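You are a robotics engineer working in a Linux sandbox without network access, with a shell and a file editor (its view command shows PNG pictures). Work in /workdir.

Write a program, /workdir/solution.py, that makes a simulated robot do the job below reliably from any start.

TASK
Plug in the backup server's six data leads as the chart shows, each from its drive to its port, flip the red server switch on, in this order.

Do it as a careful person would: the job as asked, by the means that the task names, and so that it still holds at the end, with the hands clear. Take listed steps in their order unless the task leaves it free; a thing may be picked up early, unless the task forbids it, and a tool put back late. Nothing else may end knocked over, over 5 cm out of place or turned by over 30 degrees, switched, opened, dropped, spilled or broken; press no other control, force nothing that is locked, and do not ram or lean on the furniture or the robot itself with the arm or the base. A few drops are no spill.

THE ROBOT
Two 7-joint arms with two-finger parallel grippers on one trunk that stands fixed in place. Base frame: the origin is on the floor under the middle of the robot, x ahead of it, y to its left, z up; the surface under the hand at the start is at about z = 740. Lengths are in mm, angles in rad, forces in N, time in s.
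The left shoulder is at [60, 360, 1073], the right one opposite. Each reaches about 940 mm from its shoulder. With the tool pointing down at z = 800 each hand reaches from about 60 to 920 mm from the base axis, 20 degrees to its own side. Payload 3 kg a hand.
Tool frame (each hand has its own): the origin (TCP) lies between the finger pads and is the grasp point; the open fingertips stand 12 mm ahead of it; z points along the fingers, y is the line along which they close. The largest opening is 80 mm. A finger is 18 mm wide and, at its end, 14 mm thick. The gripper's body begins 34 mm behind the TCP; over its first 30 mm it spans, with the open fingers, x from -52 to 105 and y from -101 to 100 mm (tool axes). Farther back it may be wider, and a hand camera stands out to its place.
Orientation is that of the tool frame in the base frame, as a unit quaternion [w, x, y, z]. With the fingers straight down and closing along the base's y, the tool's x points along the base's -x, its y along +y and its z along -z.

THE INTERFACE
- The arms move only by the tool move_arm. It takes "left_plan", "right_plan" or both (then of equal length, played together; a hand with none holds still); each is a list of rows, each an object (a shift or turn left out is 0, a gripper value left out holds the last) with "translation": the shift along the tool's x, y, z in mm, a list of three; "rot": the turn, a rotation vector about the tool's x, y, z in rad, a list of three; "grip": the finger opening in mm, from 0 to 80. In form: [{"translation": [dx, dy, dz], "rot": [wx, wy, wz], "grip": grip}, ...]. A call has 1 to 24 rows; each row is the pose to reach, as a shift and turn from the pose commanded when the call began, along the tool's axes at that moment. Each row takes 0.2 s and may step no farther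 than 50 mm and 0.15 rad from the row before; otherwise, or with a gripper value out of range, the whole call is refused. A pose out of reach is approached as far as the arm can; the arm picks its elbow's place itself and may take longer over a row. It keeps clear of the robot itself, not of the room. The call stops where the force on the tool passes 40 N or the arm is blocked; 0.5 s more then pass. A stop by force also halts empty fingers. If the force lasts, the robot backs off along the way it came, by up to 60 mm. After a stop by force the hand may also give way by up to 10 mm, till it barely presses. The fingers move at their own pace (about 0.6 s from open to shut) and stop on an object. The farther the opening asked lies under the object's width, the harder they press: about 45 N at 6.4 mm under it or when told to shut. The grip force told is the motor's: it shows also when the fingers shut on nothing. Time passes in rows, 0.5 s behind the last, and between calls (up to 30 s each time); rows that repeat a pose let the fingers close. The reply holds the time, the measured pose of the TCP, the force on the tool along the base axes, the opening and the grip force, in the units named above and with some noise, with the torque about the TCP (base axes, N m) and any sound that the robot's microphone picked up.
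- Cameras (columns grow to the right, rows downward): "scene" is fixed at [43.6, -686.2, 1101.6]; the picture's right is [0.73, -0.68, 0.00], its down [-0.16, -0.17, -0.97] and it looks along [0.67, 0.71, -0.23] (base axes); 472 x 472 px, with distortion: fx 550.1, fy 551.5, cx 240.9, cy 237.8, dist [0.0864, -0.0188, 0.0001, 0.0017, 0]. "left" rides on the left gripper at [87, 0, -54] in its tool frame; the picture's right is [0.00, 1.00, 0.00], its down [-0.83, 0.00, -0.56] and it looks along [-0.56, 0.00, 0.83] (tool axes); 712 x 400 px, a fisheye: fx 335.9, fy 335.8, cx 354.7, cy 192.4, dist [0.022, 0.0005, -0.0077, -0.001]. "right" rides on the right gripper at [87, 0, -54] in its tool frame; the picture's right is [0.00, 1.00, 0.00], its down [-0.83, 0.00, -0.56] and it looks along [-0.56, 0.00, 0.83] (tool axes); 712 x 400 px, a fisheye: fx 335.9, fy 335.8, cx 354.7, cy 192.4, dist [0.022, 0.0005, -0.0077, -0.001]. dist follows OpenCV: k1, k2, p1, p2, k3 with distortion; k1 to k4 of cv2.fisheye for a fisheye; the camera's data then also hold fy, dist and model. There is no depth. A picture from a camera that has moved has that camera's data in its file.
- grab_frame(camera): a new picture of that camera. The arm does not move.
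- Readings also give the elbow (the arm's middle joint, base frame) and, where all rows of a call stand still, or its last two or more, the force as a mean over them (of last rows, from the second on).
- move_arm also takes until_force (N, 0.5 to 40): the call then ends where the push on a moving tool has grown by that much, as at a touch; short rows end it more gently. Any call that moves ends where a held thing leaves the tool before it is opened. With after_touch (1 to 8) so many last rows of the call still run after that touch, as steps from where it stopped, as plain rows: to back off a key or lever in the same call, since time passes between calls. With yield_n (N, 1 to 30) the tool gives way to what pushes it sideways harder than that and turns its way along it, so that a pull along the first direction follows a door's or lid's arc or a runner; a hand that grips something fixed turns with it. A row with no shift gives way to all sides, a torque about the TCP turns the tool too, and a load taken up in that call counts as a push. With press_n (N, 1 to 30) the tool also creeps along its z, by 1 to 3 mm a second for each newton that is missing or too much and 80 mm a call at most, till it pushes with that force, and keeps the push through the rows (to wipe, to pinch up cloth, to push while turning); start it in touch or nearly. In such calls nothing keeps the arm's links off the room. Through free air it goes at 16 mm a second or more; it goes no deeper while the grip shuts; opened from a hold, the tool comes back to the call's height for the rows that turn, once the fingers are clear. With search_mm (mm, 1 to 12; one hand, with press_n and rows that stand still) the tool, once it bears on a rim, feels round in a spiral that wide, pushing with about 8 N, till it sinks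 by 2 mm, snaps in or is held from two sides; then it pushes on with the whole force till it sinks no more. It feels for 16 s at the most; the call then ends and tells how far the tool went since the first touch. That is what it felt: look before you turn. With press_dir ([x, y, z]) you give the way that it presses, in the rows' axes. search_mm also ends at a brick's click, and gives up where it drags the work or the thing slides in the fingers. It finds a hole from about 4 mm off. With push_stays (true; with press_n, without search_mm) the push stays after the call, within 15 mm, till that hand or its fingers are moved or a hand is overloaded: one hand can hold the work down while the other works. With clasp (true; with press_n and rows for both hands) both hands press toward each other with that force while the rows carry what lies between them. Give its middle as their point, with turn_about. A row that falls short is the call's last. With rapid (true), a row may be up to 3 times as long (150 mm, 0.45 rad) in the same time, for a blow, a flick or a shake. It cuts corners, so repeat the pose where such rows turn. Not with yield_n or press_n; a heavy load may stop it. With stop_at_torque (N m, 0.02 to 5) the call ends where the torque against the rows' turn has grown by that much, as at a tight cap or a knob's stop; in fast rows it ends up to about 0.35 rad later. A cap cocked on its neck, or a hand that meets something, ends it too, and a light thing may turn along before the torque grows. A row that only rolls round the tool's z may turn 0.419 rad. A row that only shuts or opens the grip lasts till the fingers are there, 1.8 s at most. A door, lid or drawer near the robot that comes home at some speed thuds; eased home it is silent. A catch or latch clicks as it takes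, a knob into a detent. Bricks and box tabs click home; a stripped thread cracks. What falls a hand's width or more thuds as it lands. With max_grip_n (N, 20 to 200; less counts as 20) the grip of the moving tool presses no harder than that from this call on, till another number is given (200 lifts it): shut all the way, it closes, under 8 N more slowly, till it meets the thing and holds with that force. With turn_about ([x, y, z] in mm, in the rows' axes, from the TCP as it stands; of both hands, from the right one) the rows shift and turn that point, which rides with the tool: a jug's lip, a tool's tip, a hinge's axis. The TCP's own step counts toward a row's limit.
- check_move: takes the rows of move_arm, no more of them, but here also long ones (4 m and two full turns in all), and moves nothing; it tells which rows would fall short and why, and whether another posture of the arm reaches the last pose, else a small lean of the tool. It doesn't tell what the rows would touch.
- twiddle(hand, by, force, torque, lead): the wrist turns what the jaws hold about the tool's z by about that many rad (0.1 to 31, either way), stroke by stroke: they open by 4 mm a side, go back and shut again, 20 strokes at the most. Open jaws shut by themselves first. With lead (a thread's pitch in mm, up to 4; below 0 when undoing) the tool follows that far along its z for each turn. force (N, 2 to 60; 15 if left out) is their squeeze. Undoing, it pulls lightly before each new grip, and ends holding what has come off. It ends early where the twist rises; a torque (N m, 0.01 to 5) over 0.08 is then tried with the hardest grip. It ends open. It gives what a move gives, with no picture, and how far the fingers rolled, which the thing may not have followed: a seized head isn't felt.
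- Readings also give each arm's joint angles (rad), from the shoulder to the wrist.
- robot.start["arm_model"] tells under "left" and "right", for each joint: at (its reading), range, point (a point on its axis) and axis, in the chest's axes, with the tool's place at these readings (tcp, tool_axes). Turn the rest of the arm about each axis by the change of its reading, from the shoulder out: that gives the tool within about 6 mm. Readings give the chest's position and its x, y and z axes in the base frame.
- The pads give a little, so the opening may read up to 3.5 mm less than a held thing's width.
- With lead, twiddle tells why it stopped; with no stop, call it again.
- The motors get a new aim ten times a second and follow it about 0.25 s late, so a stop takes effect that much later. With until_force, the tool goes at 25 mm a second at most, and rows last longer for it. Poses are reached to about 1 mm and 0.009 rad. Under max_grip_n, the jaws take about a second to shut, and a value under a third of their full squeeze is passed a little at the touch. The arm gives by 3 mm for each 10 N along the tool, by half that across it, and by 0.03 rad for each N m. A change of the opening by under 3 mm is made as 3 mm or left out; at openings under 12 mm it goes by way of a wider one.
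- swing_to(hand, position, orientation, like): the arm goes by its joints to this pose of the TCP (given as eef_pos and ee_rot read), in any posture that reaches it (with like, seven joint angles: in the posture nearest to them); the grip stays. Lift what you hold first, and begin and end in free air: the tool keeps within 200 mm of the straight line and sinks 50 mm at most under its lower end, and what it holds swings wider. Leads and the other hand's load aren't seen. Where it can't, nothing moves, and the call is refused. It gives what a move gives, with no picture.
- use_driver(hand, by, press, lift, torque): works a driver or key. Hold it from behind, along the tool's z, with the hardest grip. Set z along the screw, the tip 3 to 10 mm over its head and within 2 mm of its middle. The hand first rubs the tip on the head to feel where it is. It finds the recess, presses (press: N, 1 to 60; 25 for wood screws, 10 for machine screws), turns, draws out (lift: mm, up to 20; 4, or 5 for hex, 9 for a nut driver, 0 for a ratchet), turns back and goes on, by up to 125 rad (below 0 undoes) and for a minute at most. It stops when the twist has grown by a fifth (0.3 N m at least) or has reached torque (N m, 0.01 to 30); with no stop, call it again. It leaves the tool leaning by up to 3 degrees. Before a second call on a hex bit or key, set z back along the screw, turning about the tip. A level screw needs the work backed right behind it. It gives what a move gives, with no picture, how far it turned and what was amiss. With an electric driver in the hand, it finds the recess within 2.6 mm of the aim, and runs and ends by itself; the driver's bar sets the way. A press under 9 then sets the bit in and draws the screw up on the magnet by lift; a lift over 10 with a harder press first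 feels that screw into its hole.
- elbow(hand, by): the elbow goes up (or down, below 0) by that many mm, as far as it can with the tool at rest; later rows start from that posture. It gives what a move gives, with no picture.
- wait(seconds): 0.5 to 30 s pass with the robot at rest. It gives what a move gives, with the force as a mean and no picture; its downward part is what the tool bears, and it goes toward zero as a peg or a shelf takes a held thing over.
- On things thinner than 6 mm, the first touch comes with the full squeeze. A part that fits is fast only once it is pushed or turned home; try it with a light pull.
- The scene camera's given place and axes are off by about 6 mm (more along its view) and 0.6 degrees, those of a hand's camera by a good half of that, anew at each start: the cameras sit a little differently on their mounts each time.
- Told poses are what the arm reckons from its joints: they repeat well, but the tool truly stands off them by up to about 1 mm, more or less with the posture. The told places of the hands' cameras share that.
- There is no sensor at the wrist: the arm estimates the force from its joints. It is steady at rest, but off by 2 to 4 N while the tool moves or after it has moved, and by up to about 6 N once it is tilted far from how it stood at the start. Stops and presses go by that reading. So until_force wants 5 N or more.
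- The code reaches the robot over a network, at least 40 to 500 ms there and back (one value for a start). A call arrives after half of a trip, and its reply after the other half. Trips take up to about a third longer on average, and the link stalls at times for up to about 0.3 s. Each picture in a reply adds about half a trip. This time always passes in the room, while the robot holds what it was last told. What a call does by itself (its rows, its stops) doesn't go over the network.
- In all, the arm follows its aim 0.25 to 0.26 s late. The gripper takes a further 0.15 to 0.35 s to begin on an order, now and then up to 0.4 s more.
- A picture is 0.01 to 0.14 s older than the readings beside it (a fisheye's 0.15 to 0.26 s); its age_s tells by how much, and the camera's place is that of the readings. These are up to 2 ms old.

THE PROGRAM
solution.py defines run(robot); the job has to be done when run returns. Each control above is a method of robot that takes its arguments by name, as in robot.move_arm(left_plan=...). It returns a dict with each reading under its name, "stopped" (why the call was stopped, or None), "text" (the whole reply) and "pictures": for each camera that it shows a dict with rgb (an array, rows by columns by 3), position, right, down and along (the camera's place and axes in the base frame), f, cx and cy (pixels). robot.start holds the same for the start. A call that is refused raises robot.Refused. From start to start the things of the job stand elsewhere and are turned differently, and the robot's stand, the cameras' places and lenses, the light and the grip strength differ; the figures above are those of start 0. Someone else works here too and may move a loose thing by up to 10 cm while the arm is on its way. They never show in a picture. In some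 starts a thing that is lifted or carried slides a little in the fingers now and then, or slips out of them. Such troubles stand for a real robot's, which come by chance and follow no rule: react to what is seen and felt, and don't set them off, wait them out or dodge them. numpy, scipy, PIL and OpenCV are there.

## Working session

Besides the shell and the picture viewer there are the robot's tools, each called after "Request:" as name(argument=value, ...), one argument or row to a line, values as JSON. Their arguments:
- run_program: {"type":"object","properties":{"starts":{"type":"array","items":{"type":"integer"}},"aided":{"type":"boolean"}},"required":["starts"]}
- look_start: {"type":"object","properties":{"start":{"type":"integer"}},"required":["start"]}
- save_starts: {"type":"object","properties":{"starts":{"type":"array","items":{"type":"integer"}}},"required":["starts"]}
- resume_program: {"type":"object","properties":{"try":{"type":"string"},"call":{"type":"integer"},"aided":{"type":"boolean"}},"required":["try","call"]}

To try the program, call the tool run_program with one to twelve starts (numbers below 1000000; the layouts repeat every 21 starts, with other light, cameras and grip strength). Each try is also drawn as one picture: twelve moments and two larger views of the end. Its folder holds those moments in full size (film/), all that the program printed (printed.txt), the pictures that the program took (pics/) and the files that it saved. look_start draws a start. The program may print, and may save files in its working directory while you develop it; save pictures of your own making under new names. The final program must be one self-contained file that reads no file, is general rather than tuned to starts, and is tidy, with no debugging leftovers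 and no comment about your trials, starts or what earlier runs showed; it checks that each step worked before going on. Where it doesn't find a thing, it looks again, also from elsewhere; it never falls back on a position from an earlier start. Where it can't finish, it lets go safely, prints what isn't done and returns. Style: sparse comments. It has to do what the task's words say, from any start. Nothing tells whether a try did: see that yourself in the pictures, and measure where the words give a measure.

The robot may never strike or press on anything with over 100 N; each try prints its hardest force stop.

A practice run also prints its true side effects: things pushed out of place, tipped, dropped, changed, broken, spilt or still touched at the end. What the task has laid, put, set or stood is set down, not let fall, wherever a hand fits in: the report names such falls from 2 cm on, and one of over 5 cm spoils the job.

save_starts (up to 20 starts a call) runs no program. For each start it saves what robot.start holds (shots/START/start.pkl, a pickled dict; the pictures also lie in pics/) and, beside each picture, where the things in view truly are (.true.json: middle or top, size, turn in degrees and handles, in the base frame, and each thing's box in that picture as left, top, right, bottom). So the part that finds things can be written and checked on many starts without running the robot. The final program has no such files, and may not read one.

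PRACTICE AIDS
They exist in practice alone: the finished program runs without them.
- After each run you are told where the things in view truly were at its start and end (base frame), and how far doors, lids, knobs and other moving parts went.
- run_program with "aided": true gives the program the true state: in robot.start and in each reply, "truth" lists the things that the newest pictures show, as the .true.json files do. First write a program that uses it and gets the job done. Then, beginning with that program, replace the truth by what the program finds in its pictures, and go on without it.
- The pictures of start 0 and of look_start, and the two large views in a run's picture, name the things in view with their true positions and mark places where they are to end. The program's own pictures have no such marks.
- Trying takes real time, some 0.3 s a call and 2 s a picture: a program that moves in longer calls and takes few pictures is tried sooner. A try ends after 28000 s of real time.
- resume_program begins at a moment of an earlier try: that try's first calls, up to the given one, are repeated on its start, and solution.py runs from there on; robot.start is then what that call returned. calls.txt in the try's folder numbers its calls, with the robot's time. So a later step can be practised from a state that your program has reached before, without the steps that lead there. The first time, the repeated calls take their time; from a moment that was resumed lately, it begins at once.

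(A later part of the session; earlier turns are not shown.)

```bash
cd /workdir; cat src/c_plug.py src/d_room.py
```

```text
# A plug's own axes: from the middle of its body along its width, its thickness, and toward its tip.
SIGNS = np.array([[a, b, c] for a in (-1, 1) for b in (-1, 1) for c in (-1, 1)])
BODY = np.vstack([SIGNS * half for half in ([8.4, 4.7, 10.7], [7.2, 5.95, 10.7], [7.2, 4.7, 11.9])])
BLADE = np.vstack([SIGNS * [6, 2.25, 3.5] + 15.5 * Z, SIGNS[1::2] * [5.1, 1.3, 20.9]])
TAIL = ((-14, 3.3), (-17, 2.8), (-22, 2.0), (-26, 2.0))
TIP, SEAT = 21.0, 8.0


def silhouette(view, corners):
    """Points along a convex part's outline in a picture, with the outward normals there."""
    uv = view.project(corners).astype(np.float32)
    ring = cv2.convexHull(uv, returnPoints=False)[:, 0]
    points, normals = [], []
    for a, b in zip(ring, np.roll(ring, -1)):
        count = int(np.linalg.norm(corners[b] - corners[a]) / 2)
        points += [corners[a] + (k + 0.5) / count * (corners[b] - corners[a]) for k in range(count)]
        normals += [(uv[b] - uv[a])[::-1] * [1, -1]] * count
    return np.array(points), unit(normals)


def plug_outline(view, plug, blade=False):
    """The outline of a plug's body and tail, and of its blade if asked."""
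    across = unit(np.cross(plug.R[:, 2], plug.origin - view.pos))
    sideways = unit(view.project(plug.origin + across) - view.project(plug.origin))
    tail = np.array([plug(along * Z) + sign * radius * across for along, radius in TAIL for sign in (1, -1)])
    root = np.array([plug(along * Z) + sign * 4.5 * across for along in (-12, -30) for sign in (1, -1)])
    parts = [(*silhouette(view, plug(BODY)), (root, plug(BLADE))), (tail, np.array([sideways, -sideways] * len(TAIL)), (plug(BODY),))]
    if blade:
        parts.append((*silhouette(view, plug(BLADE)), (plug(BODY),)))
    shown = [~np.any([within(view.project(other), view.project(points) + 1.5 * normals) for other in others], 0)
             for points, normals, others in parts]
    return [np.vstack([part[k][keep] for part, keep in zip(parts, shown)]) for k in (0, 1)]


def within(corners, uv):
    """Which pixels lie in the corners' convex hull."""
    hull = cv2.convexHull(corners.astype(np.float32))[:, 0]
    normals = (np.roll(hull, -1, 0) - hull)[:, ::-1] * [1, -1]
    return (((uv[:, None] - hull) * normals).sum(-1) <= 0).all(1)


def plug_edges(view, image, plug, reach, keep=None):
    """The outline's points, where their edges lie in the image, the normals and the edges' strengths."""
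    points, normals = plug_outline(view, plug, image.ndim == 3)
    if keep:
        shown = keep(points)
        points, normals = points[shown], normals[shown]
    uv = view.project(points)
    steps = np.arange(-reach - 1.5, reach + 1.51, 0.5)
    cut = sample(image, uv[:, None] + steps[:, None] * normals[:, None])
    drop = (cut[:, :-6] + cut[:, 1:-5] + cut[:, 2:-4] - cut[:, 4:-2] - cut[:, 5:-1] - cut[:, 6:]) / 3
    if drop.ndim == 3:
        drop = np.linalg.norm(drop, axis=2)
    steps = steps[3:-3]
    best = (drop * (1 - 0.3 * (steps / reach) ** 2)).argmax(1)
    near = np.maximum(drop, 0) ** 2 * (abs(steps - steps[best][:, None]) <= 1) + 1e-12
    offset = (near * steps).sum(1) / near.sum(1)
    return points, uv + offset[:, None] * normals, normals, drop[range(len(best)), best] * view.inside(uv)


def fit_plug(sights, start, spread, reaches=(7, 5, 4, 3, 2, 2), keep=None):
    """Fit a plug to (view, image) pairs; also tells, for each, the share of the outline that is seen there."""
    basis, x = np.kron(np.eye(2), start.R), np.zeros(6)
    for reach in reaches:
        plug = start.nudged(*(basis @ x).reshape(2, 3))
        slopes, misfits, shares = [], [], []
        for view, image in sights:
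            points, uv, normals, strength = plug_edges(view, image, plug, reach, keep)
            misfit, J, _ = edge_terms(view, plug, points, uv, normals)
            slopes.append(J[strength > 0.25] @ basis)
            misfits.append(misfit[strength > 0.25])
            shares.append(np.mean(np.clip(2 * strength, 0, 1) / (1 + (misfit / 1.2) ** 4)))
        x = x + solve(np.vstack(slopes), np.concatenate(misfits), x, np.array(spread), reach / 3)
    return start.nudged(*(basis @ x).reshape(2, 3)), np.array(shares)


def contrast(view):
    """The picture scaled so that any plain edge counts as one."""
    return cv2.GaussianBlur(np.sqrt(view.rgb.astype(np.float32)), (0, 0), 0.7) / 2


def table_map(view, colour, allowed):
    """How much each pixel looks like a lead of this colour lying on the table."""
    if colour != "white":
        return hue_map(view.rgb, colour)
    rgb, pixels = cv2.GaussianBlur(view.rgb, (0, 0), 0.7), view.pixels()
    pale, rays = rgb.min(2), view.rays(pixels[::4, ::4])
    free = allowed(view.pos + rays * (TABLE - view.pos[2]) / np.minimum(rays[..., 2:], -0.01))
    grey = pale > np.maximum(0.6 * rgb.max(2), 12)

    # What cannot be table is made black and white by turns, which leaves the median alone.
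    table = np.where(grey & free[pixels[..., 1] // 4, pixels[..., 0] // 4], pale, 255 * (pixels.sum(-1) % 2))
    rise = np.log((pale + 8.0) / (cv2.medianBlur(table.astype(np.uint8), 81) + 8.0)).astype(np.float32)
    top = np.maximum(cv2.dilate(rise, np.ones((5, 5))), 0.2)
    return np.clip(2 * rise / top - 0.4, 0, 1) * grey


def edge_map(view, colour):
    """Planes in which a plug's outline shows against any background."""
    return contrast(view) if colour == "white" else np.dstack([contrast(view), 0.7 * hue_map(view.rgb, colour)])


def slide_plug(view, image, plug, shifts, keep=None):
    """The plug moved by that of the shifts which lays its outline best on the edges."""
    points, normals = plug_outline(view, plug, True)
    shown = keep(points) if keep else slice(None)
    uv, normals = view.project(points[shown] + shifts[:, None]), normals[shown]
    drop = sample(image, uv - normals) - sample(image, uv + normals)
    score = np.sqrt(np.minimum(np.linalg.norm(drop, axis=-1), 1.5)) + 2 * drop[..., 3:].sum(-1)
    return plug.nudged(shifts[(score.mean(1) - 0.01 * abs(shifts @ plug.R[:, 2])).argmax()], 0 * Z)


def change_map(view, empty):
    """How much each pixel differs from a picture of the same place without the plug."""
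    uv = empty.project(view.pos + 500 * view.rays(view.pixels())).astype(np.float32)
    now, then = (cv2.GaussianBlur(v.rgb.astype(np.float32), (0, 0), 0.8) + 5 for v in (view, empty))
    then = cv2.remap(then, uv[..., 0], uv[..., 1], cv2.INTER_LINEAR, borderMode=cv2.BORDER_REPLICATE)
    then *= np.median(now / then, (0, 1))
    box = np.ones((3, 3))
    sure = np.maximum(now - cv2.dilate(then, box), cv2.erode(then, box) - now).max(2)
    change = np.linalg.norm(now - then, axis=2)
    level = np.maximum(cv2.dilate(change, np.ones((4, 4))), 14)
    return np.clip(2 * change / level - 0.5, 0, 1) * np.clip(cv2.dilate(cv2.blur(sure, (3, 3)), box) / 4 - 1, 0, 1)


def lying_plugs(view, colour, allowed):
    """The plugs of a colour on the table, best first, as (share of the outline seen, frame)."""
    image = table_map(view, colour, allowed)
    corner, size, pitch = np.array([1000.0, 760.0, TABLE + 10]), (760, 370), 2.0
    flat = view.flat(corner, -pitch * Y, -pitch * X, size, image)
    cols, rows = np.meshgrid(np.arange(-21, 22), np.arange(-21, 22))
    turns = np.arange(0, 360, 15) * DEG
    scores = []
    for yaw in turns:
        a, w, _ = np.moveaxis(np.stack([-pitch * rows, -pitch * cols, 0 * rows], -1) @ turn(Z * yaw), -1, 0)
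        body = (abs(a) < 10.5) & (abs(w) < 7)
        ring = (abs(w) > 13) & (abs(w) < 19) & (abs(a) < 20) | (a > 27) & (a < 34) & (abs(w) < 14)
        tail = (a < -15) & (a > -34) & (abs(w) < 2.5)
        bank = (a < -20) & (a > -34) & (abs(w) > 7) & (abs(w) < 13)
        fat, thin = (cv2.filter2D(flat, -1, (on / on.sum() - off / off.sum()).astype(np.float32))
                     for on, off in ((body, ring), (tail, bank)))
        scores.append(np.maximum(fat, 0) * np.clip(thin + 0.3, 0, 1))
    cols, rows = np.meshgrid(*map(np.arange, size))
    places = corner - pitch * (rows[..., None] * X + cols[..., None] * Y)
    score, found = np.max(scores, 0) * allowed(places), []
    for _ in range(5):
        at = np.unravel_index(score.argmax(), score.shape)
        if score[at] < 0.2:
            break
        axis = turn(Z * turns[np.argmax([s[at] for s in scores])]) @ X
        start = Frame(places[at] - 4 * Z, np.array([np.cross(Z, axis), Z, axis]).T)
        scale = view.f[0] / np.linalg.norm(start.origin - view.pos)
        reaches = [max(2, round(mm * scale)) for mm in (5, 4, 3, 2, 1)]
        plug, shares = fit_plug([(view, image)], start, [5, 0.7, 5, 0.03, 0.3, 0.03], reaches)
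        found.append((np.sqrt(score[at] * shares[0]), plug))
        score[np.linalg.norm(places - places[at], axis=2) < 20] = 0
    return sorted(found, key=lambda f: -f[0])


def cord_map(view, image, near):
    scale = view.f[0] / np.linalg.norm(near - view.pos)
    return cv2.GaussianBlur(image, (0, 0), 1.5 * scale) - cv2.GaussianBlur(image, (0, 0), 6 * scale)


def cord_bend(masks, plug):
    """How the cord stands off the hanging plug's axis at the height of the gripper's body."""
    grid = lattice(*[np.arange(-15, 15.1, 1.5)] * 2, [0]) @ plug.R.T
    bends = grid + 66 * (Z - plug.R[:, 2] * plug.R[2, 2])
    s = np.linspace(0.3, 1.15, 10)[:, None, None]
    cords = plug.origin - (20 + 58 * s) * plug.R[:, 2] + s ** 1.6 * bends
    score = np.mean([sample(cord_map(view, image, plug.origin), view.project(cords)) for view, image in masks], (0, 1))
    return bends[(score - 0.003 * np.linalg.norm(grid, axis=1)).argmax()]


def hanging_plug(masks, edges, near, span):
    """The plug that hangs about there, and the shares of its outline seen in each picture."""
    places = near + lattice(*[np.arange(-s, s + 1, 3.0) for s in span])
    cords, vote = [cord_map(*mask, near) for mask in masks], 0
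    for view, image in masks:
        scale = view.f[0] / np.linalg.norm(near - view.pos)
        small, wide, large = (cv2.blur(image, (int(a * scale), int(b * scale))) for a, b in ((13, 22), (40, 22), (30, 60)))
        vote = vote + sample(small - 0.6 * wide - 0.6 * large, view.project(places))
    axes = unit(lattice(*[np.arange(-1.2, 1.21, 0.08)] * 2, [-1]))
    starts = []
    for _ in range(6):
        at = vote.argmax()
        tails = places[at] - axes[:, None] * np.array([20, 27, 34])[:, None]
        cord = sum(sample(c, view.project(tails)).mean(1) for (view, _), c in zip(masks, cords))
        starts.append((vote[at] + 1.5 * cord.max(), places[at], axes[cord.argmax()]))
        vote[np.linalg.norm(places - places[at], axis=1) < 15] = -np.inf
    spread, fits = [10, 10, 10, 0.3, 0.3, 0.5], []
    for _, place, axis in sorted(starts, key=lambda s: -s[0])[:2]:
        width = unit(np.cross(Y, axis))
        R = np.array([width, np.cross(axis, width), axis]).T
        for twist in np.arange(0, 180, 22.5) * DEG:
            rough, _ = fit_plug(masks, Frame(place, R @ turn(Z * twist)), spread[:5] + [0.05], (7, 5, 4))
            fits.append(fit_plug(edges, rough, spread, (4, 3, 2, 2)))
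    return fit_plug(edges, max(fits, key=lambda f: f[1].sum())[0], spread, (3, 2, 2, 2))


HAND_BOXES = [((-9, -30, -34), (9, 30, 12)), ((-20, -101, -100), (20, 101, -34)), ((-53, -21, -89), (-25, 21, -47)),
              ((77, -21, -79), (109, 21, -47)), ((-55, -55, -320), (55, 55, -100))]
HAND_POINTS = np.vstack([lattice(*[np.linspace(a, b, (b - a) // 10 + 2) for a, b in zip(*box)]) for box in HAND_BOXES])
FINGER_BOXES = [((-12, -80, -60), (12, 80, 14))]
CHART_BOXES = [((0, -215, -120), (20, 215, 280))]
LEAN = 48 * DEG


def gap(pose, frame, boxes):
    """How far a hand in this pose stays from the boxes."""
    points = frame.local(Frame(*pose)(HAND_POINTS))
    return min(np.linalg.norm(points - np.clip(points, low, high), axis=1).min() for low, high in boxes)


def hidden(eye, places, frame, boxes):
    """Which places lie in or behind the boxes."""
    eye = frame.local(eye)
    rays = frame.local(places) - eye + 1e-6
    covered = False
    for low, high in boxes:
        a, b = (low - eye - 3) / rays, (high - eye + 3) / rays
        covered = covered | (np.minimum(a, b).max(-1).clip(0) < np.maximum(a, b).min(-1).clip(None, 1))
    return covered


def by_cord(pose, plug):
    return plug.local(Frame(*pose)(9 * Z))[2] < -20


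def opening_for(pose, plug):
    """How wide the fingers open to take a lying plug, by its cord or by its body."""
    return (15 if by_cord(pose, plug) else 25) + 14 * abs(pose[1][:, 1] @ plug.R[:, 2])


def lands_on(pose, opening, plug):
    """Whether a fingertip would come down on a lying plug."""
    tips = lattice([-9, 0, 9], np.outer([-1, 1], opening / 2 + np.array([0, 7, 14])).ravel(), [9])
    across, _, along = plug.local(Frame(*pose)(tips)).T
    return ((abs(across) < 9.5) & (along > -13) & (along < TIP)).any()


def table_edge(view, side):
    """How far the table reaches to one side: up to where its strips stop looking alike."""
    strips = np.median(view.flat(np.array([950.0, 380 * side, TABLE]), 4 * side * Y, -4 * X, (100, 150)), 0)
    for i in range(8, 92):
        inner, outer = np.median(strips[i - 8:i], 0), np.median(strips[i:i + 8], 0)
        if np.linalg.norm(outer - inner) > 0.22 * np.linalg.norm(inner):
            break
    return side * (392.0 + 4 * i)


def grip_frame(wide, lean):
    """Where a plug sits in the tool's frame when it is gripped by its width, or else by its thickness."""
    axis, near = np.array([np.sin(lean), 0, np.cos(lean)]), np.array([np.cos(lean), 0, -np.sin(lean)])
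    return Frame(7.5 * axis - 5 * near, np.array([Y, -near, axis] if wide else [near, Y, axis]).T)


def lean_of(grip):
    return np.arctan2(grip.R[0, 2], grip.R[2, 2])


def grip_axes(R, grip):
    """For a tool with these axes: the ways from its plug toward the camera, across the fingers, and toward the tip."""
    return (R @ turn(Y * lean_of(grip))).T


def tool_for(plug, grip, heading=0.0):
    """The hand's pose that has a plug in this grip; of the two, the one nearer to the heading."""
    both = [plug.R @ np.diag([s, s, 1]) @ grip.R.T for s in (1, -1)]
    R = min(both, key=lambda R: abs(wrap(heading_of(R) - heading)))
    return plug.origin - R @ grip.origin, R
```

```bash
cd /workdir; cat src/e_room.py src/z_main.py
```

```text
class Room:
    """The robot with what it knows of the server and the chart."""

    def __init__(self, robot):
        self.arms = Arms(robot)
        self.server = self.chart = self.edges = None
        self.ends = []

    def park(self, *hands):
        """Take empty hands up to their own sides, with the elbows upright."""
        for hand in hands:
            y = np.clip(OUT[hand] * self.server.origin[1] + 350, 350, 460) if self.server else 350
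            self.arms.swing(hand, (np.array([470.0, y * OUT[hand], 1070.0]), attitude(0, -8 * DEG)))

    def clearance(self, pose):
        plugs = [(end.socket - [9, 7, 0], end.socket + [9, 7, 40]) for end in self.ends if end.seated]
        to_shelf = 30 + self.inward(Frame(*pose)(HAND_POINTS)).min()
        return min(gap(pose, self.server, SERVER_BOXES + plugs), gap(pose, self.chart, CHART_BOXES), to_shelf)

    def inward(self, places):
        """How far places lie within the table's side edges."""
        return np.minimum(self.edges[0] - places[..., 1], places[..., 1] - self.edges[1])

    def off_shelf(self, p, R):
        """The pose, moved in as far as is needed to have the whole hand over the table."""
        return p - np.sign(p[1]) * max(10 - self.inward(Frame(p, R)(HAND_POINTS)).min(), 0) * Y, R

    def view_from(self, hand, eye, target, straight=True):
        pose = self.arms.facing(hand, eye, target)
        if straight:
            self.arms.move(hand, pose, rest=2, must=False)
        else:
            self.arms.swing(hand, pose, rest=0)
        return self.arms.look(hand)

    def look_over(self, server):
        """Pictures of the labels and of the chart from both hands, and the best fit of server and cameras to them."""
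        views, boards = [], []
        for hand in HANDS:
            mirror = np.array([1, OUT[hand], 1])
            for sight in SURVEY_SIGHTS:
                views.append(self.view_from(hand, *server(sight * mirror)))
                if len(views) < 3:
                    server = align_server(views, server)
            boards.append(self.view_from(hand, *server(mirror * [(-110, 70, 1020), (300, 70, 975)])))
            self.park(hand)
        server = align_server(views, server, 5)

        # The labels repeat, so the rough place may be off along their row.
        fits = [calibrate(views, server.nudged(off * server.R[:, 1], 0 * Z)) for off in (0, -20, 20, -40, 40)]
        return views, boards, max(fits, key=lambda fit: sum(fit[0]))

    def survey(self):
        """Find the server and the chart, calibrate the cameras on the labels, and read the chart."""
        arms = self.arms
        server = spot_server([arms.look(h) for h in HANDS])
        self.park(*HANDS)
        self.edges = [table_edge(arms.look(h), OUT[h]) for h in HANDS]
        for hand, y in (("left", 100), ("right", -150), ("right", 0)):
            if server is None:
                server = spot_server([self.view_from(hand, np.array([430, y, 1120]), np.array([600, y, TABLE]))])
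                self.park(hand)
        if server is None:
            raise Setback("the server was not found")
        for enough in (105, 105, 50):
            views, boards, (counts, server, errors) = self.look_over(server)
            if min(counts) > enough:
                break
            server = spot_server(views[3::4]) or server
        else:
            raise Setback("the server's labels were not found")
        self.server, arms.error = server, errors
        labels = [view.correct(errors[view.hand]) for view in views[2:4] + views[6:]]
        for hand in HANDS * 2:
            view = boards.pop(0).correct(arms.error[hand])
            self.chart = find_chart(view, self.server) or self.chart
            rows = self.chart and read_chart(view, self.chart, labels, self.server)
            if rows:
                return rows
            middle = self.chart(0, 0, 125) if self.chart else self.server(300, 200 * OUT[hand], 975)
            boards.append(self.view_from(hand, middle + [-390, 0, 70], middle))
            self.park(hand)
        raise Setback("the chart could not be read")

    def follow(self, views):
        """Keep up with the server, which a taut lead can drag along."""
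        server, count = refit_server(views, self.server, 5)
        for rough in (self.server, spot_server(views) or self.server):
            other, more = refit_server(views, align_server(views, rough), 5)
            if more > 1.3 * count + 15:
                server, count = other, more
        if count < 50:
            raise Setback("the server is no longer seen in its place")
        server.origin[2] = self.server.origin[2]
        if np.linalg.norm(server(*PORTS, *DRIVES) - self.server(*PORTS, *DRIVES), axis=1).max() > 5:
            self.server.origin, self.server.R = server.origin, server.R

    def overview(self, *hands):
        """Pictures that between them show every socket."""
        views = []
        for hand in hands:
            o = OUT[hand]
            for eye, target in (((-170, 70 * o, 920), (30, 40 * o, 810)), ((-110, 190 * o, 980), (60, 40 * o, 820)),
                                ((-70, 90 * o, 1060), (110, 50 * o, 850))):
                views.append(self.view_from(hand, *self.server(eye, target)))
            self.park(hand)
        self.follow(views)
        return views

    @contextmanager
    def pinched(self, hand, side):
        """Pinch a side wall of the server's case; gives a function that raises its front by so much."""
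        arms, R = self.arms, attitude(self.server.yaw + np.pi)
        p = self.server(WALL * [1, side, 1]) + 12 * Z

        def lift(height):
            pose = p + self.server.R @ [0.2 * height, 0, height], R @ turn(-Y * 0.2 * height * DEG)
            arms.move(hand, pose, step=2, rest=2, must=False)

        arms.swing(hand, (p + 240 * Z, R), grip=12)
        arms.move(hand, (p + 20 * Z, R), step=35, rest=1)
        arms.move(hand, (p, R), step=3, until_force=8, must=False)
        arms.move(hand, arms.aim[hand], grip=0, rest=2)
        try:
            yield lift
        finally:
            lift(-4)
            arms.open(hand, 12)

    def lamp_lit(self, hand):
        view = self.arms.look(hand)
        lamp, housing = sample(view.rgb[..., 1].astype(float), view.project(self.server(LAMP, LAMP + 9 * Y)))
        return lamp > housing + 80

    def switch_on(self):
        """Press the rocker's raised end with the fingertips' edge; tells whether the server came on."""
        arms, hand, R = self.arms, "right", attitude(self.server.yaw, 15 * DEG)
        on, since = False, len(arms.sounds)
        for back, force in ((0, 15), (1.5, 25), (-1.5, 35)):
            touch = self.server(ROCKER + back * X) - 12 * R[:, 2] - 9 * R[:, 0]
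            arms.move(hand, (touch + 90 * Z + 40 * R[:, 0], R), (touch + 4 * Z, R), step=25, grip=0, rest=2)
            arms.move(hand, (touch - (5 + force / 4) * Z, R), step=2, rest=2, until_force=force, must=False)
            arms.move(hand, (touch + 60 * Z, R), step=15, rest=2)
            on = self.lamp_lit(hand)
            if on:
                break
        self.park(hand)
        return on or arms.heard("click", since)


def plug_in(room):
    """Connect the leads from the middle drives outward and check them; gives those that are not in."""
    rows = sorted(room.survey(), key=lambda row: (3, 4, 2, 1, 0, 5).index(row[1]))
    leads = missing = [Lead(room, *row) for row in rows]
    for _ in range(3):
        for lead in missing:
            lead.connect(leads)
            if not lead.done:
                room.overview(*HANDS)
        progress = any(lead.done for lead in missing)
        views = room.overview(*HANDS)
        for lead in leads:
            for end in lead.ends.values():
                end.seated = end.seated and lead.shown(end, views)
        missing = [lead for lead in leads if not lead.done]
        if not missing or not progress:
            break
    return missing


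def run(robot):
    room = Room(robot)
    try:
        missing = plug_in(room)
        for lead in missing:
            print(f"Not done: the {lead.colour} lead is not plugged in: {lead.trouble}.")
        if missing:
            print("Not done: the switch was left off.")
        elif room.switch_on():
            print("All six leads are plugged in, and the server is on.")
        else:
            print("Not done: the leads are plugged in, but the switch did not come on.")
    except Setback as why:
        print(f"Not done: {why}. The leads may be incomplete, and the server is not known to be on.")
```

```bash
cd /workdir; sed -n 1,330p src/f_lead.py
```

```text
PROBES = np.array([(0, 0), (3, 0), (-3, 0), (6.5, 0), (-6.5, 0), (0, 1), (0, -1)])
# Ways to take a lying plug: a place along it with its cost, and the hand's roll, skew and lean.
PICK_PLACES = ((0, 0), (12, 9), (-12, 9), (-28, 17), (-38, 22), (-55, 40))
PICK_TURNS = [(-4, 0, 0), (4, 0, 0), *product([0], (0, -22, 22, -45, 45), (0, -25))]
PICK_WAYS = [(*place, *turns) for place, turns in product(PICK_PLACES, PICK_TURNS) if place[0] < -30 or abs(turns[1]) < 30]


class End:
    """One end of a lead: its socket, and the heading and grip of the hand that serves it."""

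    def __init__(self, server, socket):
        self.server, self.socket = server, socket
        self.seated, self.since = False, 0
        self.serve_from(0)

    def serve_from(self, turned):
        """From the side a plug is gripped by its width, from the front by its thickness."""
        self.wide, self.heading = turned != 0, self.server.yaw + turned
        self.width = 16.4 if self.wide else 11.6
        self.grip = grip_frame(self.wide, (50 if self.wide else 47) * DEG)

    def plug(self, height=-SEAT):
        """The plug upright, with its tip so high over the socket's rim."""
        return self.server.carry(Frame(self.socket + (TIP + height) * Z, np.diag([1.0, -1.0, -1.0])))

    def pose(self):
        return tool_for(self.plug(), self.grip, self.heading)


class Lead:
    """One lead and its way from the table into its sockets, an end in each hand."""

    def __init__(self, room, colour, drive, port):
        self.room, self.arms, self.server, self.colour = room, room.arms, room.server, colour
        self.driver = "left" if drive < 3 else "right"
        self.porter = OTHER[self.driver]
        self.drive, self.port = End(self.server, DRIVES[drive]), End(self.server, PORTS[port])
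        self.ends = {self.driver: self.drive, self.porter: self.port}
        room.ends += self.ends.values()
        self.spot = np.array([np.clip(self.server(-110, 0, 0)[0], 365, 400), 0, 930])
        self.held = {}
        self.caught = set()
        self.empty = {}
        self.shunned = []
        self.missed = []
        self.snagged = False
        self.fumbles = 0
        self.trouble = "it does not show in its sockets"

    @property
    def done(self):
        return self.drive.seated and self.port.seated

    def choose_side(self, others):
        """Serve the drive from the side, unless the chart, the arm's reach or another plug forbids it."""
        drive, out = self.drive, OUT[self.driver]
        drive.serve_from(outward(self.driver))
        crowded = any(lead.drive.seated and out * (lead.drive.socket - drive.socket)[1] > 0 for lead in others)
        p, R = drive.pose()
        if crowded or gap((p, R), self.room.chart, CHART_BOXES) < 6 or not self.arms.reaches(self.driver, (p + [8, 0, 140], R)):
            drive.serve_from(0)

    def ready(self, hand, play=8.5):
        """Whether a hand holds its plug so that it can be put in."""
        end = self.ends[hand]
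        if hand not in self.caught or hand not in self.arms.gripped or abs(self.arms.width(hand) - end.width) > 1.4:
            return False
        off = end.grip.inner(self.held[hand])
        return -4 < off.origin[2] < 7 and np.linalg.norm(off.origin[:2]) < play and off.R[2, 2] > np.cos(10 * DEG)

    def on_table(self, view):
        """The lead's plugs that a picture shows on the table, with how sure each is."""
        screens = ((self.server, SERVER_BOXES), (self.room.chart, CHART_BOXES), (self.arms.tool_of(view), FINGER_BOXES))

        def allowed(places):
            free = (places[..., 0] > 300) & (places[..., 0] < 900) & (self.room.inward(places) > 15)
            return free & ~np.any([hidden(view.pos, places, *screen) for screen in screens], 0)

        return [(share, plug) for share, plug in lying_plugs(view, self.colour, allowed) if share > 0.5]

    def best_pick(self, plugs, hands=HANDS, sure=0.0):
        """The (hand, pose, plug) that is surest and leaves the most room, or None."""
        options = []
        for share, plug in plugs:
            axis = unit(plug.R[:, 2] * [1, 1, 0])
            share -= 0.1 * sum(np.linalg.norm(plug.origin - place) < 15 for place in self.shunned)
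            neighbours = [other for seen, other in plugs if seen > 0.65 and 12 < np.linalg.norm(other.origin - plug.origin) < 90]
            for along, cost, roll, skew, lean in PICK_WAYS if share > sure else ():
                R = turn(axis * roll * DEG) @ attitude(np.arctan2(-axis[1], -axis[0]) + skew * DEG, lean * DEG)
                middle = plug.origin * [1, 1, 0] + along * axis + (TABLE + (4.5 if along < -20 else 6)) * Z
                pose = middle - R[:, 2] * (9 + abs(roll) / 4 + abs(lean) / 8), R
                cost += 30 * any(lands_on(pose, opening_for(pose, plug), other) for other in neighbours)
                cost += 20 * sum(np.linalg.norm(pose[0] - place) < 7 for place in self.missed)
                cost += abs(roll) + abs(skew) + abs(lean)
                room = self.room.clearance(pose)
                for hand in hands:
                    side = np.clip(OUT[hand] * self.server.local(plug.origin)[1], -100, 100)
                    way = min(np.linalg.norm((pose[0] - self.arms.aim[hand][0])[:2]), 30)
                    wrist = spread_of(hand, R) - bearing(hand, pose[0]) / DEG
                    if room > 3 and side > -100 and -112 < wrist < 200:
                        options.append((60 * share + min(room, 15) + side / 10 - way / 4 - cost, hand, pose, plug))
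        for _, hand, pose, plug in sorted(options, key=lambda o: -o[0]):
            if self.arms.reaches(hand, (pose[0] + 80 * Z, pose[1]), pose):
                return hand, pose, plug
        return None

    def search(self):
        plugs = [found for hand in HANDS for found in self.on_table(self.arms.look(hand))]
        for x, y in ((400, 350), (420, 80), (680, 400)):
            for hand in HANDS:
                choice = self.best_pick(plugs, sure=0.8)
                if choice:
                    return choice
                target = np.array([x, y * OUT[hand], TABLE])
                plugs += self.on_table(self.room.view_from(hand, target + [-90, 0, 320], target, straight=False))
                self.room.park(hand)
        choice = self.best_pick(plugs, sure=0.4)
        if choice is None:
            raise Setback(f"no {self.colour} plug was found within reach")
        return choice

    def take(self, hand, pose, plug):
        """Close the last bit of the way and grip; tells whether the hand has something of the right width."""
        arms = self.arms
        least, most = (1, 8) if by_cord(pose, plug) else (9.5, 18.2)
        arms.move(hand, pose, step=3, rest=1, until_force=12, must=False)
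        if np.linalg.norm(arms.pose(hand)[0] - pose[0]) < 4 and least < arms.shut(hand) < most:
            self.held[hand] = Frame(*pose).inner(plug)
            self.caught.discard(hand)
            return True
        arms.open(hand, 26)
        return False

    def home_in(self, hand, pose, plug):
        """Look at a plug from close above, following it if it has moved; gives the pose and the plug anew."""
        arms, seen = self.arms, None
        for height in (80, 80, 120, 80):
            arms.move(hand, (pose[0] + height * Z, pose[1]), rest=2)
            near = [found for found in self.on_table(arms.look(hand)) if np.linalg.norm(found[1].origin - plug.origin) < 130]
            before, choice = pose, self.best_pick(near, [hand], 0.4)
            if choice:
                seen = pose, plug = choice[1:]
                if np.linalg.norm(pose[0] - before[0]) < 15:
                    break
        if seen is None:
            self.shunned += [plug.origin] * 2
            raise Setback(f"the {self.colour} plug was not seen from close by")
        return seen

    def pick(self):
        """Take one of the plugs off the table, trying other grips where the fingers find no room."""
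        arms = self.arms
        self.room.park(*HANDS)
        hand, (p, R), plug = self.search()
        arms.swing(hand, (np.array([p[0], np.clip(p[1], -440, 440), 1040]), R), grip=25)
        for _ in range(3):
            (p, R), plug = self.home_in(hand, (p, R), plug)
            arms.move(hand, (p + 22 * Z, R), step=30, grip=opening_for((p, R), plug), rest=2)
            if self.take(hand, (p, R), plug):
                return self.draw_out(hand, plug)
            self.missed.append(p)
        self.shunned.append(plug.origin)
        raise Setback(f"the {self.colour} plug was not taken")

    def draw_out(self, hand, plug):
        """Draw a loop that lies under the server out along the table, if need be from under a raised foot."""
        arms, helper, (p, R) = self.arms, OTHER[hand], self.arms.aim[hand]
        loop = self.server.local(plug(lattice([-50, 0, 50], [0], [-140, -180])))[:, :2]
        if not self.snagged and not ((loop > SERVER_BOXES[0][0][:2]) & (loop < SERVER_BOXES[0][1][:2])).all(1).any():
            return
        side, start = np.sign(loop[:, 1].mean()), p + 8 * Z
        way = 240 * R[:, 0] * [1, 1, 0]
        way += max(320 - (p + way)[0], 0) * np.array([1, 1.5 * side, 0])

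        # The lean keeps the wrist from its stretched posture, where forces read wrongly.
        leaning = attitude(heading_of(R), -20 * DEG)
        end = self.room.off_shelf(start + way, leaning)[0]

        def pull(via, height, force):
            arms.move(hand, via, (end + height * Z, leaning), step=15, until_force=force, must=False)
            self.snagged = bool(arms.read["stopped"])
            if self.snagged:
                arms.shift(hand, -12 * unit(way), step=15, must=False)

        arms.move(hand, (start + 16 * Z, R))
        early, late = (start + 0.25 * (end - start) + 20 * Z, leaning), (start + 0.45 * (end - start), R)
        pull(early if self.room.clearance(early) > 8 else (late[0] + 20 * Z, R), 25, 7)
        if self.snagged:
            arms.move(hand, (arms.aim[hand][0] * [1, 1, 0] + start[2] * Z, R), step=5, until_force=9, must=False)
            with suppress(Setback), self.room.pinched(helper, side) as lift:
                for height in (35, 50):
                    if self.snagged:
                        lift(height)
                        pull(late, 0, 9)
            self.rise(helper, arms.aim[helper][0] + 20 * Z)
        if self.snagged:
            arms.open(hand, 26)
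            self.shunned += [arms.aim[hand][0]] * 3
            raise Setback(f"the {self.colour} lead is stuck under the server")

    def hang_pose(self, hand):
        """Where a hand must be for the lead's other plug to hang at the spot."""
        R, held = attitude(outward(hand)), self.held[hand]
        cord = max(-held.local(0)[2] - 20, 0)
        drop = np.interp(lean_of(held) / DEG, (52, 65, 80), (320, 345, 355)) - cord
        return self.spot + (38 if cord else 67) * R[:, 0] + drop * Z, R

    def hoist(self, hand):
        """Lift the lead till it hangs free, and bring it to the spot past the server."""
        arms = self.arms
        (p, R), top = arms.aim[hand], self.hang_pose(hand)
        halfway = blend(hand, (p, R), top, 0.5)[1]
        if p[2] < 800:
            y = OUT[hand] * np.clip(OUT[hand] * p[1], max(240 + OUT[hand] * self.server.origin[1], 200), 400)
            beside = np.array([np.clip(p[0] - 50, self.spot[0], 520), y, 0])
            free = p[0] > 380 and self.room.clearance((p + 25 * Z + 35 * R[:, 0], R)) > 8
            off = self.room.off_shelf(p + 60 * Z + 50 * R[:, 0] * free, R)
            arms.move(hand, off, (beside + 1050 * Z, halfway), (beside + top[0][2] * Z, top[1]), step=30)
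        elif p[2] < 1150:
            arms.move(hand, (p + 60 * Z - 30 * X, R), (np.array([min(p[0], 580), p[1], top[0][2]]), halfway), step=25)
        away = arms.aim[hand][0] - self.spot
        if np.linalg.norm(away[:2]) > 120 or abs(arms.aim[hand][0] - top[0])[2] > 30:
            arms.move(hand, top, step=20)

    def circle(self, hand):
        """Three pictures of the spot."""
        eyes = [self.spot + 195 * attitude(outward(hand, degrees))[:, 0] + 55 * Z for degrees in (146, 123, 100)]
        return [self.room.view_from(hand, eye, self.spot + 10 * Z, straight=False) for eye in eyes]

    def hanging(self, hand):
        """The hanging plug, the bend of its cord, and the pictures that show it with their edges."""
        arms, holder = self.arms, OTHER[hand]
        if self.colour == "white" and hand not in self.empty:
            pose = arms.aim[holder]
            arms.shift(holder, 200 * OUT[holder] * Y, step=25)
            self.empty[hand] = self.circle(hand)
            arms.move(holder, pose, step=20, rest=12)
        for enough in (0.68, 0.62, 0.5):
            views = self.circle(hand)
            if self.colour == "white":
                masks = [(view, change_map(view, before)) for view, before in zip(views, self.empty[hand])]
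            else:
                masks = [(view, hue_map(view.rgb, self.colour)) for view in views]
            edges = [(view, edge_map(view, self.colour)) for view in views]
            plug, shares = hanging_plug(masks, edges, self.spot, (60, 60, 48))
            if shares.min() > enough and shares.mean() > enough + 0.09:
                return plug, cord_bend(masks, plug), edges
        self.empty.clear()
        raise Setback(f"the hanging {self.colour} plug was not seen")

    def twist_for(self, hand, plug, bend, reluctance):
        """How the holder should turn the hanging plug: to face the other hand, with the cord bending away from it."""
        grip, holder = self.ends[hand].grip, OTHER[hand]
        options = []
        for sign in (1, -1):
            R = plug.R @ np.diag([sign, sign, 1]) @ grip.R.T
            toward = max(grip_axes(R, grip)[0] @ bend + abs(R[:, 1] @ bend) / 6 - 1, 0) * (1 + 4 * self.fumbles)
            for degrees in np.arange(-357, 360, 3):
                facing = spread_of(hand, turn(Z * degrees * DEG) @ R)
                holding = spread_of(holder, self.arms.aim[holder][1]) - OUT[holder] * degrees
                if 55 < facing < 146 and -64 < holding < 219:
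                    strain = abs(facing - 117) / 15 + max(abs(facing - 102) - 38, 0) / 2 + max(abs(holding - 75) - 120, 0) / 15
                    options.append((toward + strain + reluctance * (degrees != 0) + abs(degrees) / 200, degrees * DEG))
        return min(options)[1]

    def present(self, hand):
        """Have the holder bring the hanging plug to the spot, turned to suit this hand."""
        arms, holder = self.arms, OTHER[hand]
        for reluctance in (2, 4, 7, 12, 20):
            plug, bend, sights = self.hanging(hand)
            twist = self.twist_for(hand, plug, bend, reluctance)
            if twist == 0 and np.linalg.norm(plug.origin - self.spot) < 35:
                return plug, sights
            p, R = arms.aim[holder]
            path = []
            # A little lift on the way makes the plug follow the cord's twist.
            for s in np.linspace(0, 1, int(abs(twist) / 0.13) + 5):
                spin = turn(Z * twist * s)
                place = plug.origin + s * (self.spot - plug.origin) + spin @ (p - plug.origin)
                path.append((np.minimum(place, [np.inf, np.inf, 1300]) + 25 * (1 - s) * Z, spin @ R))
            arms.move(holder, *path, rest=8, must=False)
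        raise Setback(f"the {self.colour} plug would not hang to suit")

    def catch(self, hand):
        """Take the plug that hangs from the other hand."""
        arms, grip = self.arms, self.ends[hand].grip
        arms.swing(hand, (self.spot + [30, 200 * OUT[hand], 80], attitude(outward(hand, 120), 35 * DEG)), grip=50)
        for _ in range(2):
            plug, sights = self.present(hand)
            p, R = tool_for(plug, grip, outward(hand, 120))
            arms.swing(hand, (p + 45 * grip_axes(R, grip)[0], R), rest=0)
            view = arms.look(hand)
            plug, shares = fit_plug(sights + [(view, edge_map(view, self.colour))], plug, [3, 3, 3, 0.1, 0.1, 0.2], (4, 3, 2, 2))
            if shares[-1] > 0.6:
                break
        for _ in range(3):
            p, R = tool_for(plug, grip, outward(hand, 120))
            arms.move(hand, (p, R), step=12, rest=3)
            plug = self.between_fingers(hand, plug)
            self.held[hand] = Frame(*arms.pose(hand)).inner(plug)
            off = grip_axes(np.eye(3), grip) @ (self.held[hand].origin - grip.origin)
            if off[0] > -3.5 and abs(off[2]) < 2:
                break
        if off[0] < -6 or arms.shut(hand) < 1:
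            self.fumbles += 1
            arms.open(hand, 50)
            arms.shift(hand, 60 * grip_axes(R, grip)[0], step=20)
            raise Setback(f"the hanging {self.colour} plug was missed")
        self.fumbles = 0
        self.caught.add(hand)
        self.inspect(hand)

    def between_fingers(self, hand, plug):
        view = self.arms.look(hand)
        image = edge_map(view, self.colour)
        ray, axes = unit(plug.origin - view.pos), grip_axes(self.arms.aim[hand][1], self.ends[hand].grip)
        shifts = lattice(np.arange(-4, 19, 2), np.arange(-5, 5.1, 0.5), np.arange(-6, 4.1, 0.5)) @ [ray, axes[1], axes[2]]
        return fit_plug([(view, image)], slide_plug(view, image, plug, shifts), [2, 2, 2, 0.02, 0.02, 0.02], (3, 2, 2))[0]

    def inspect(self, hand):
        """See how the plug sits in the fingers."""
        view = self.arms.look(hand)
        image, tool, wide = edge_map(view, self.colour), self.arms.tool_of(view), self.ends[hand].wide
        plug = tool.carry(Frame(self.held[hand].origin * [1, 0, 1], grip_frame(wide, lean_of(self.held[hand])).R))

        def clear_of_pads(points):
            x, y, z = tool.local(points).T
            return (abs(y) < 4) | ((z + 54) / (87 - x) > 66 / 78 + 0.02)

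        ray, axes = unit(plug.origin - view.pos), grip_axes(tool.R, self.held[hand])
```

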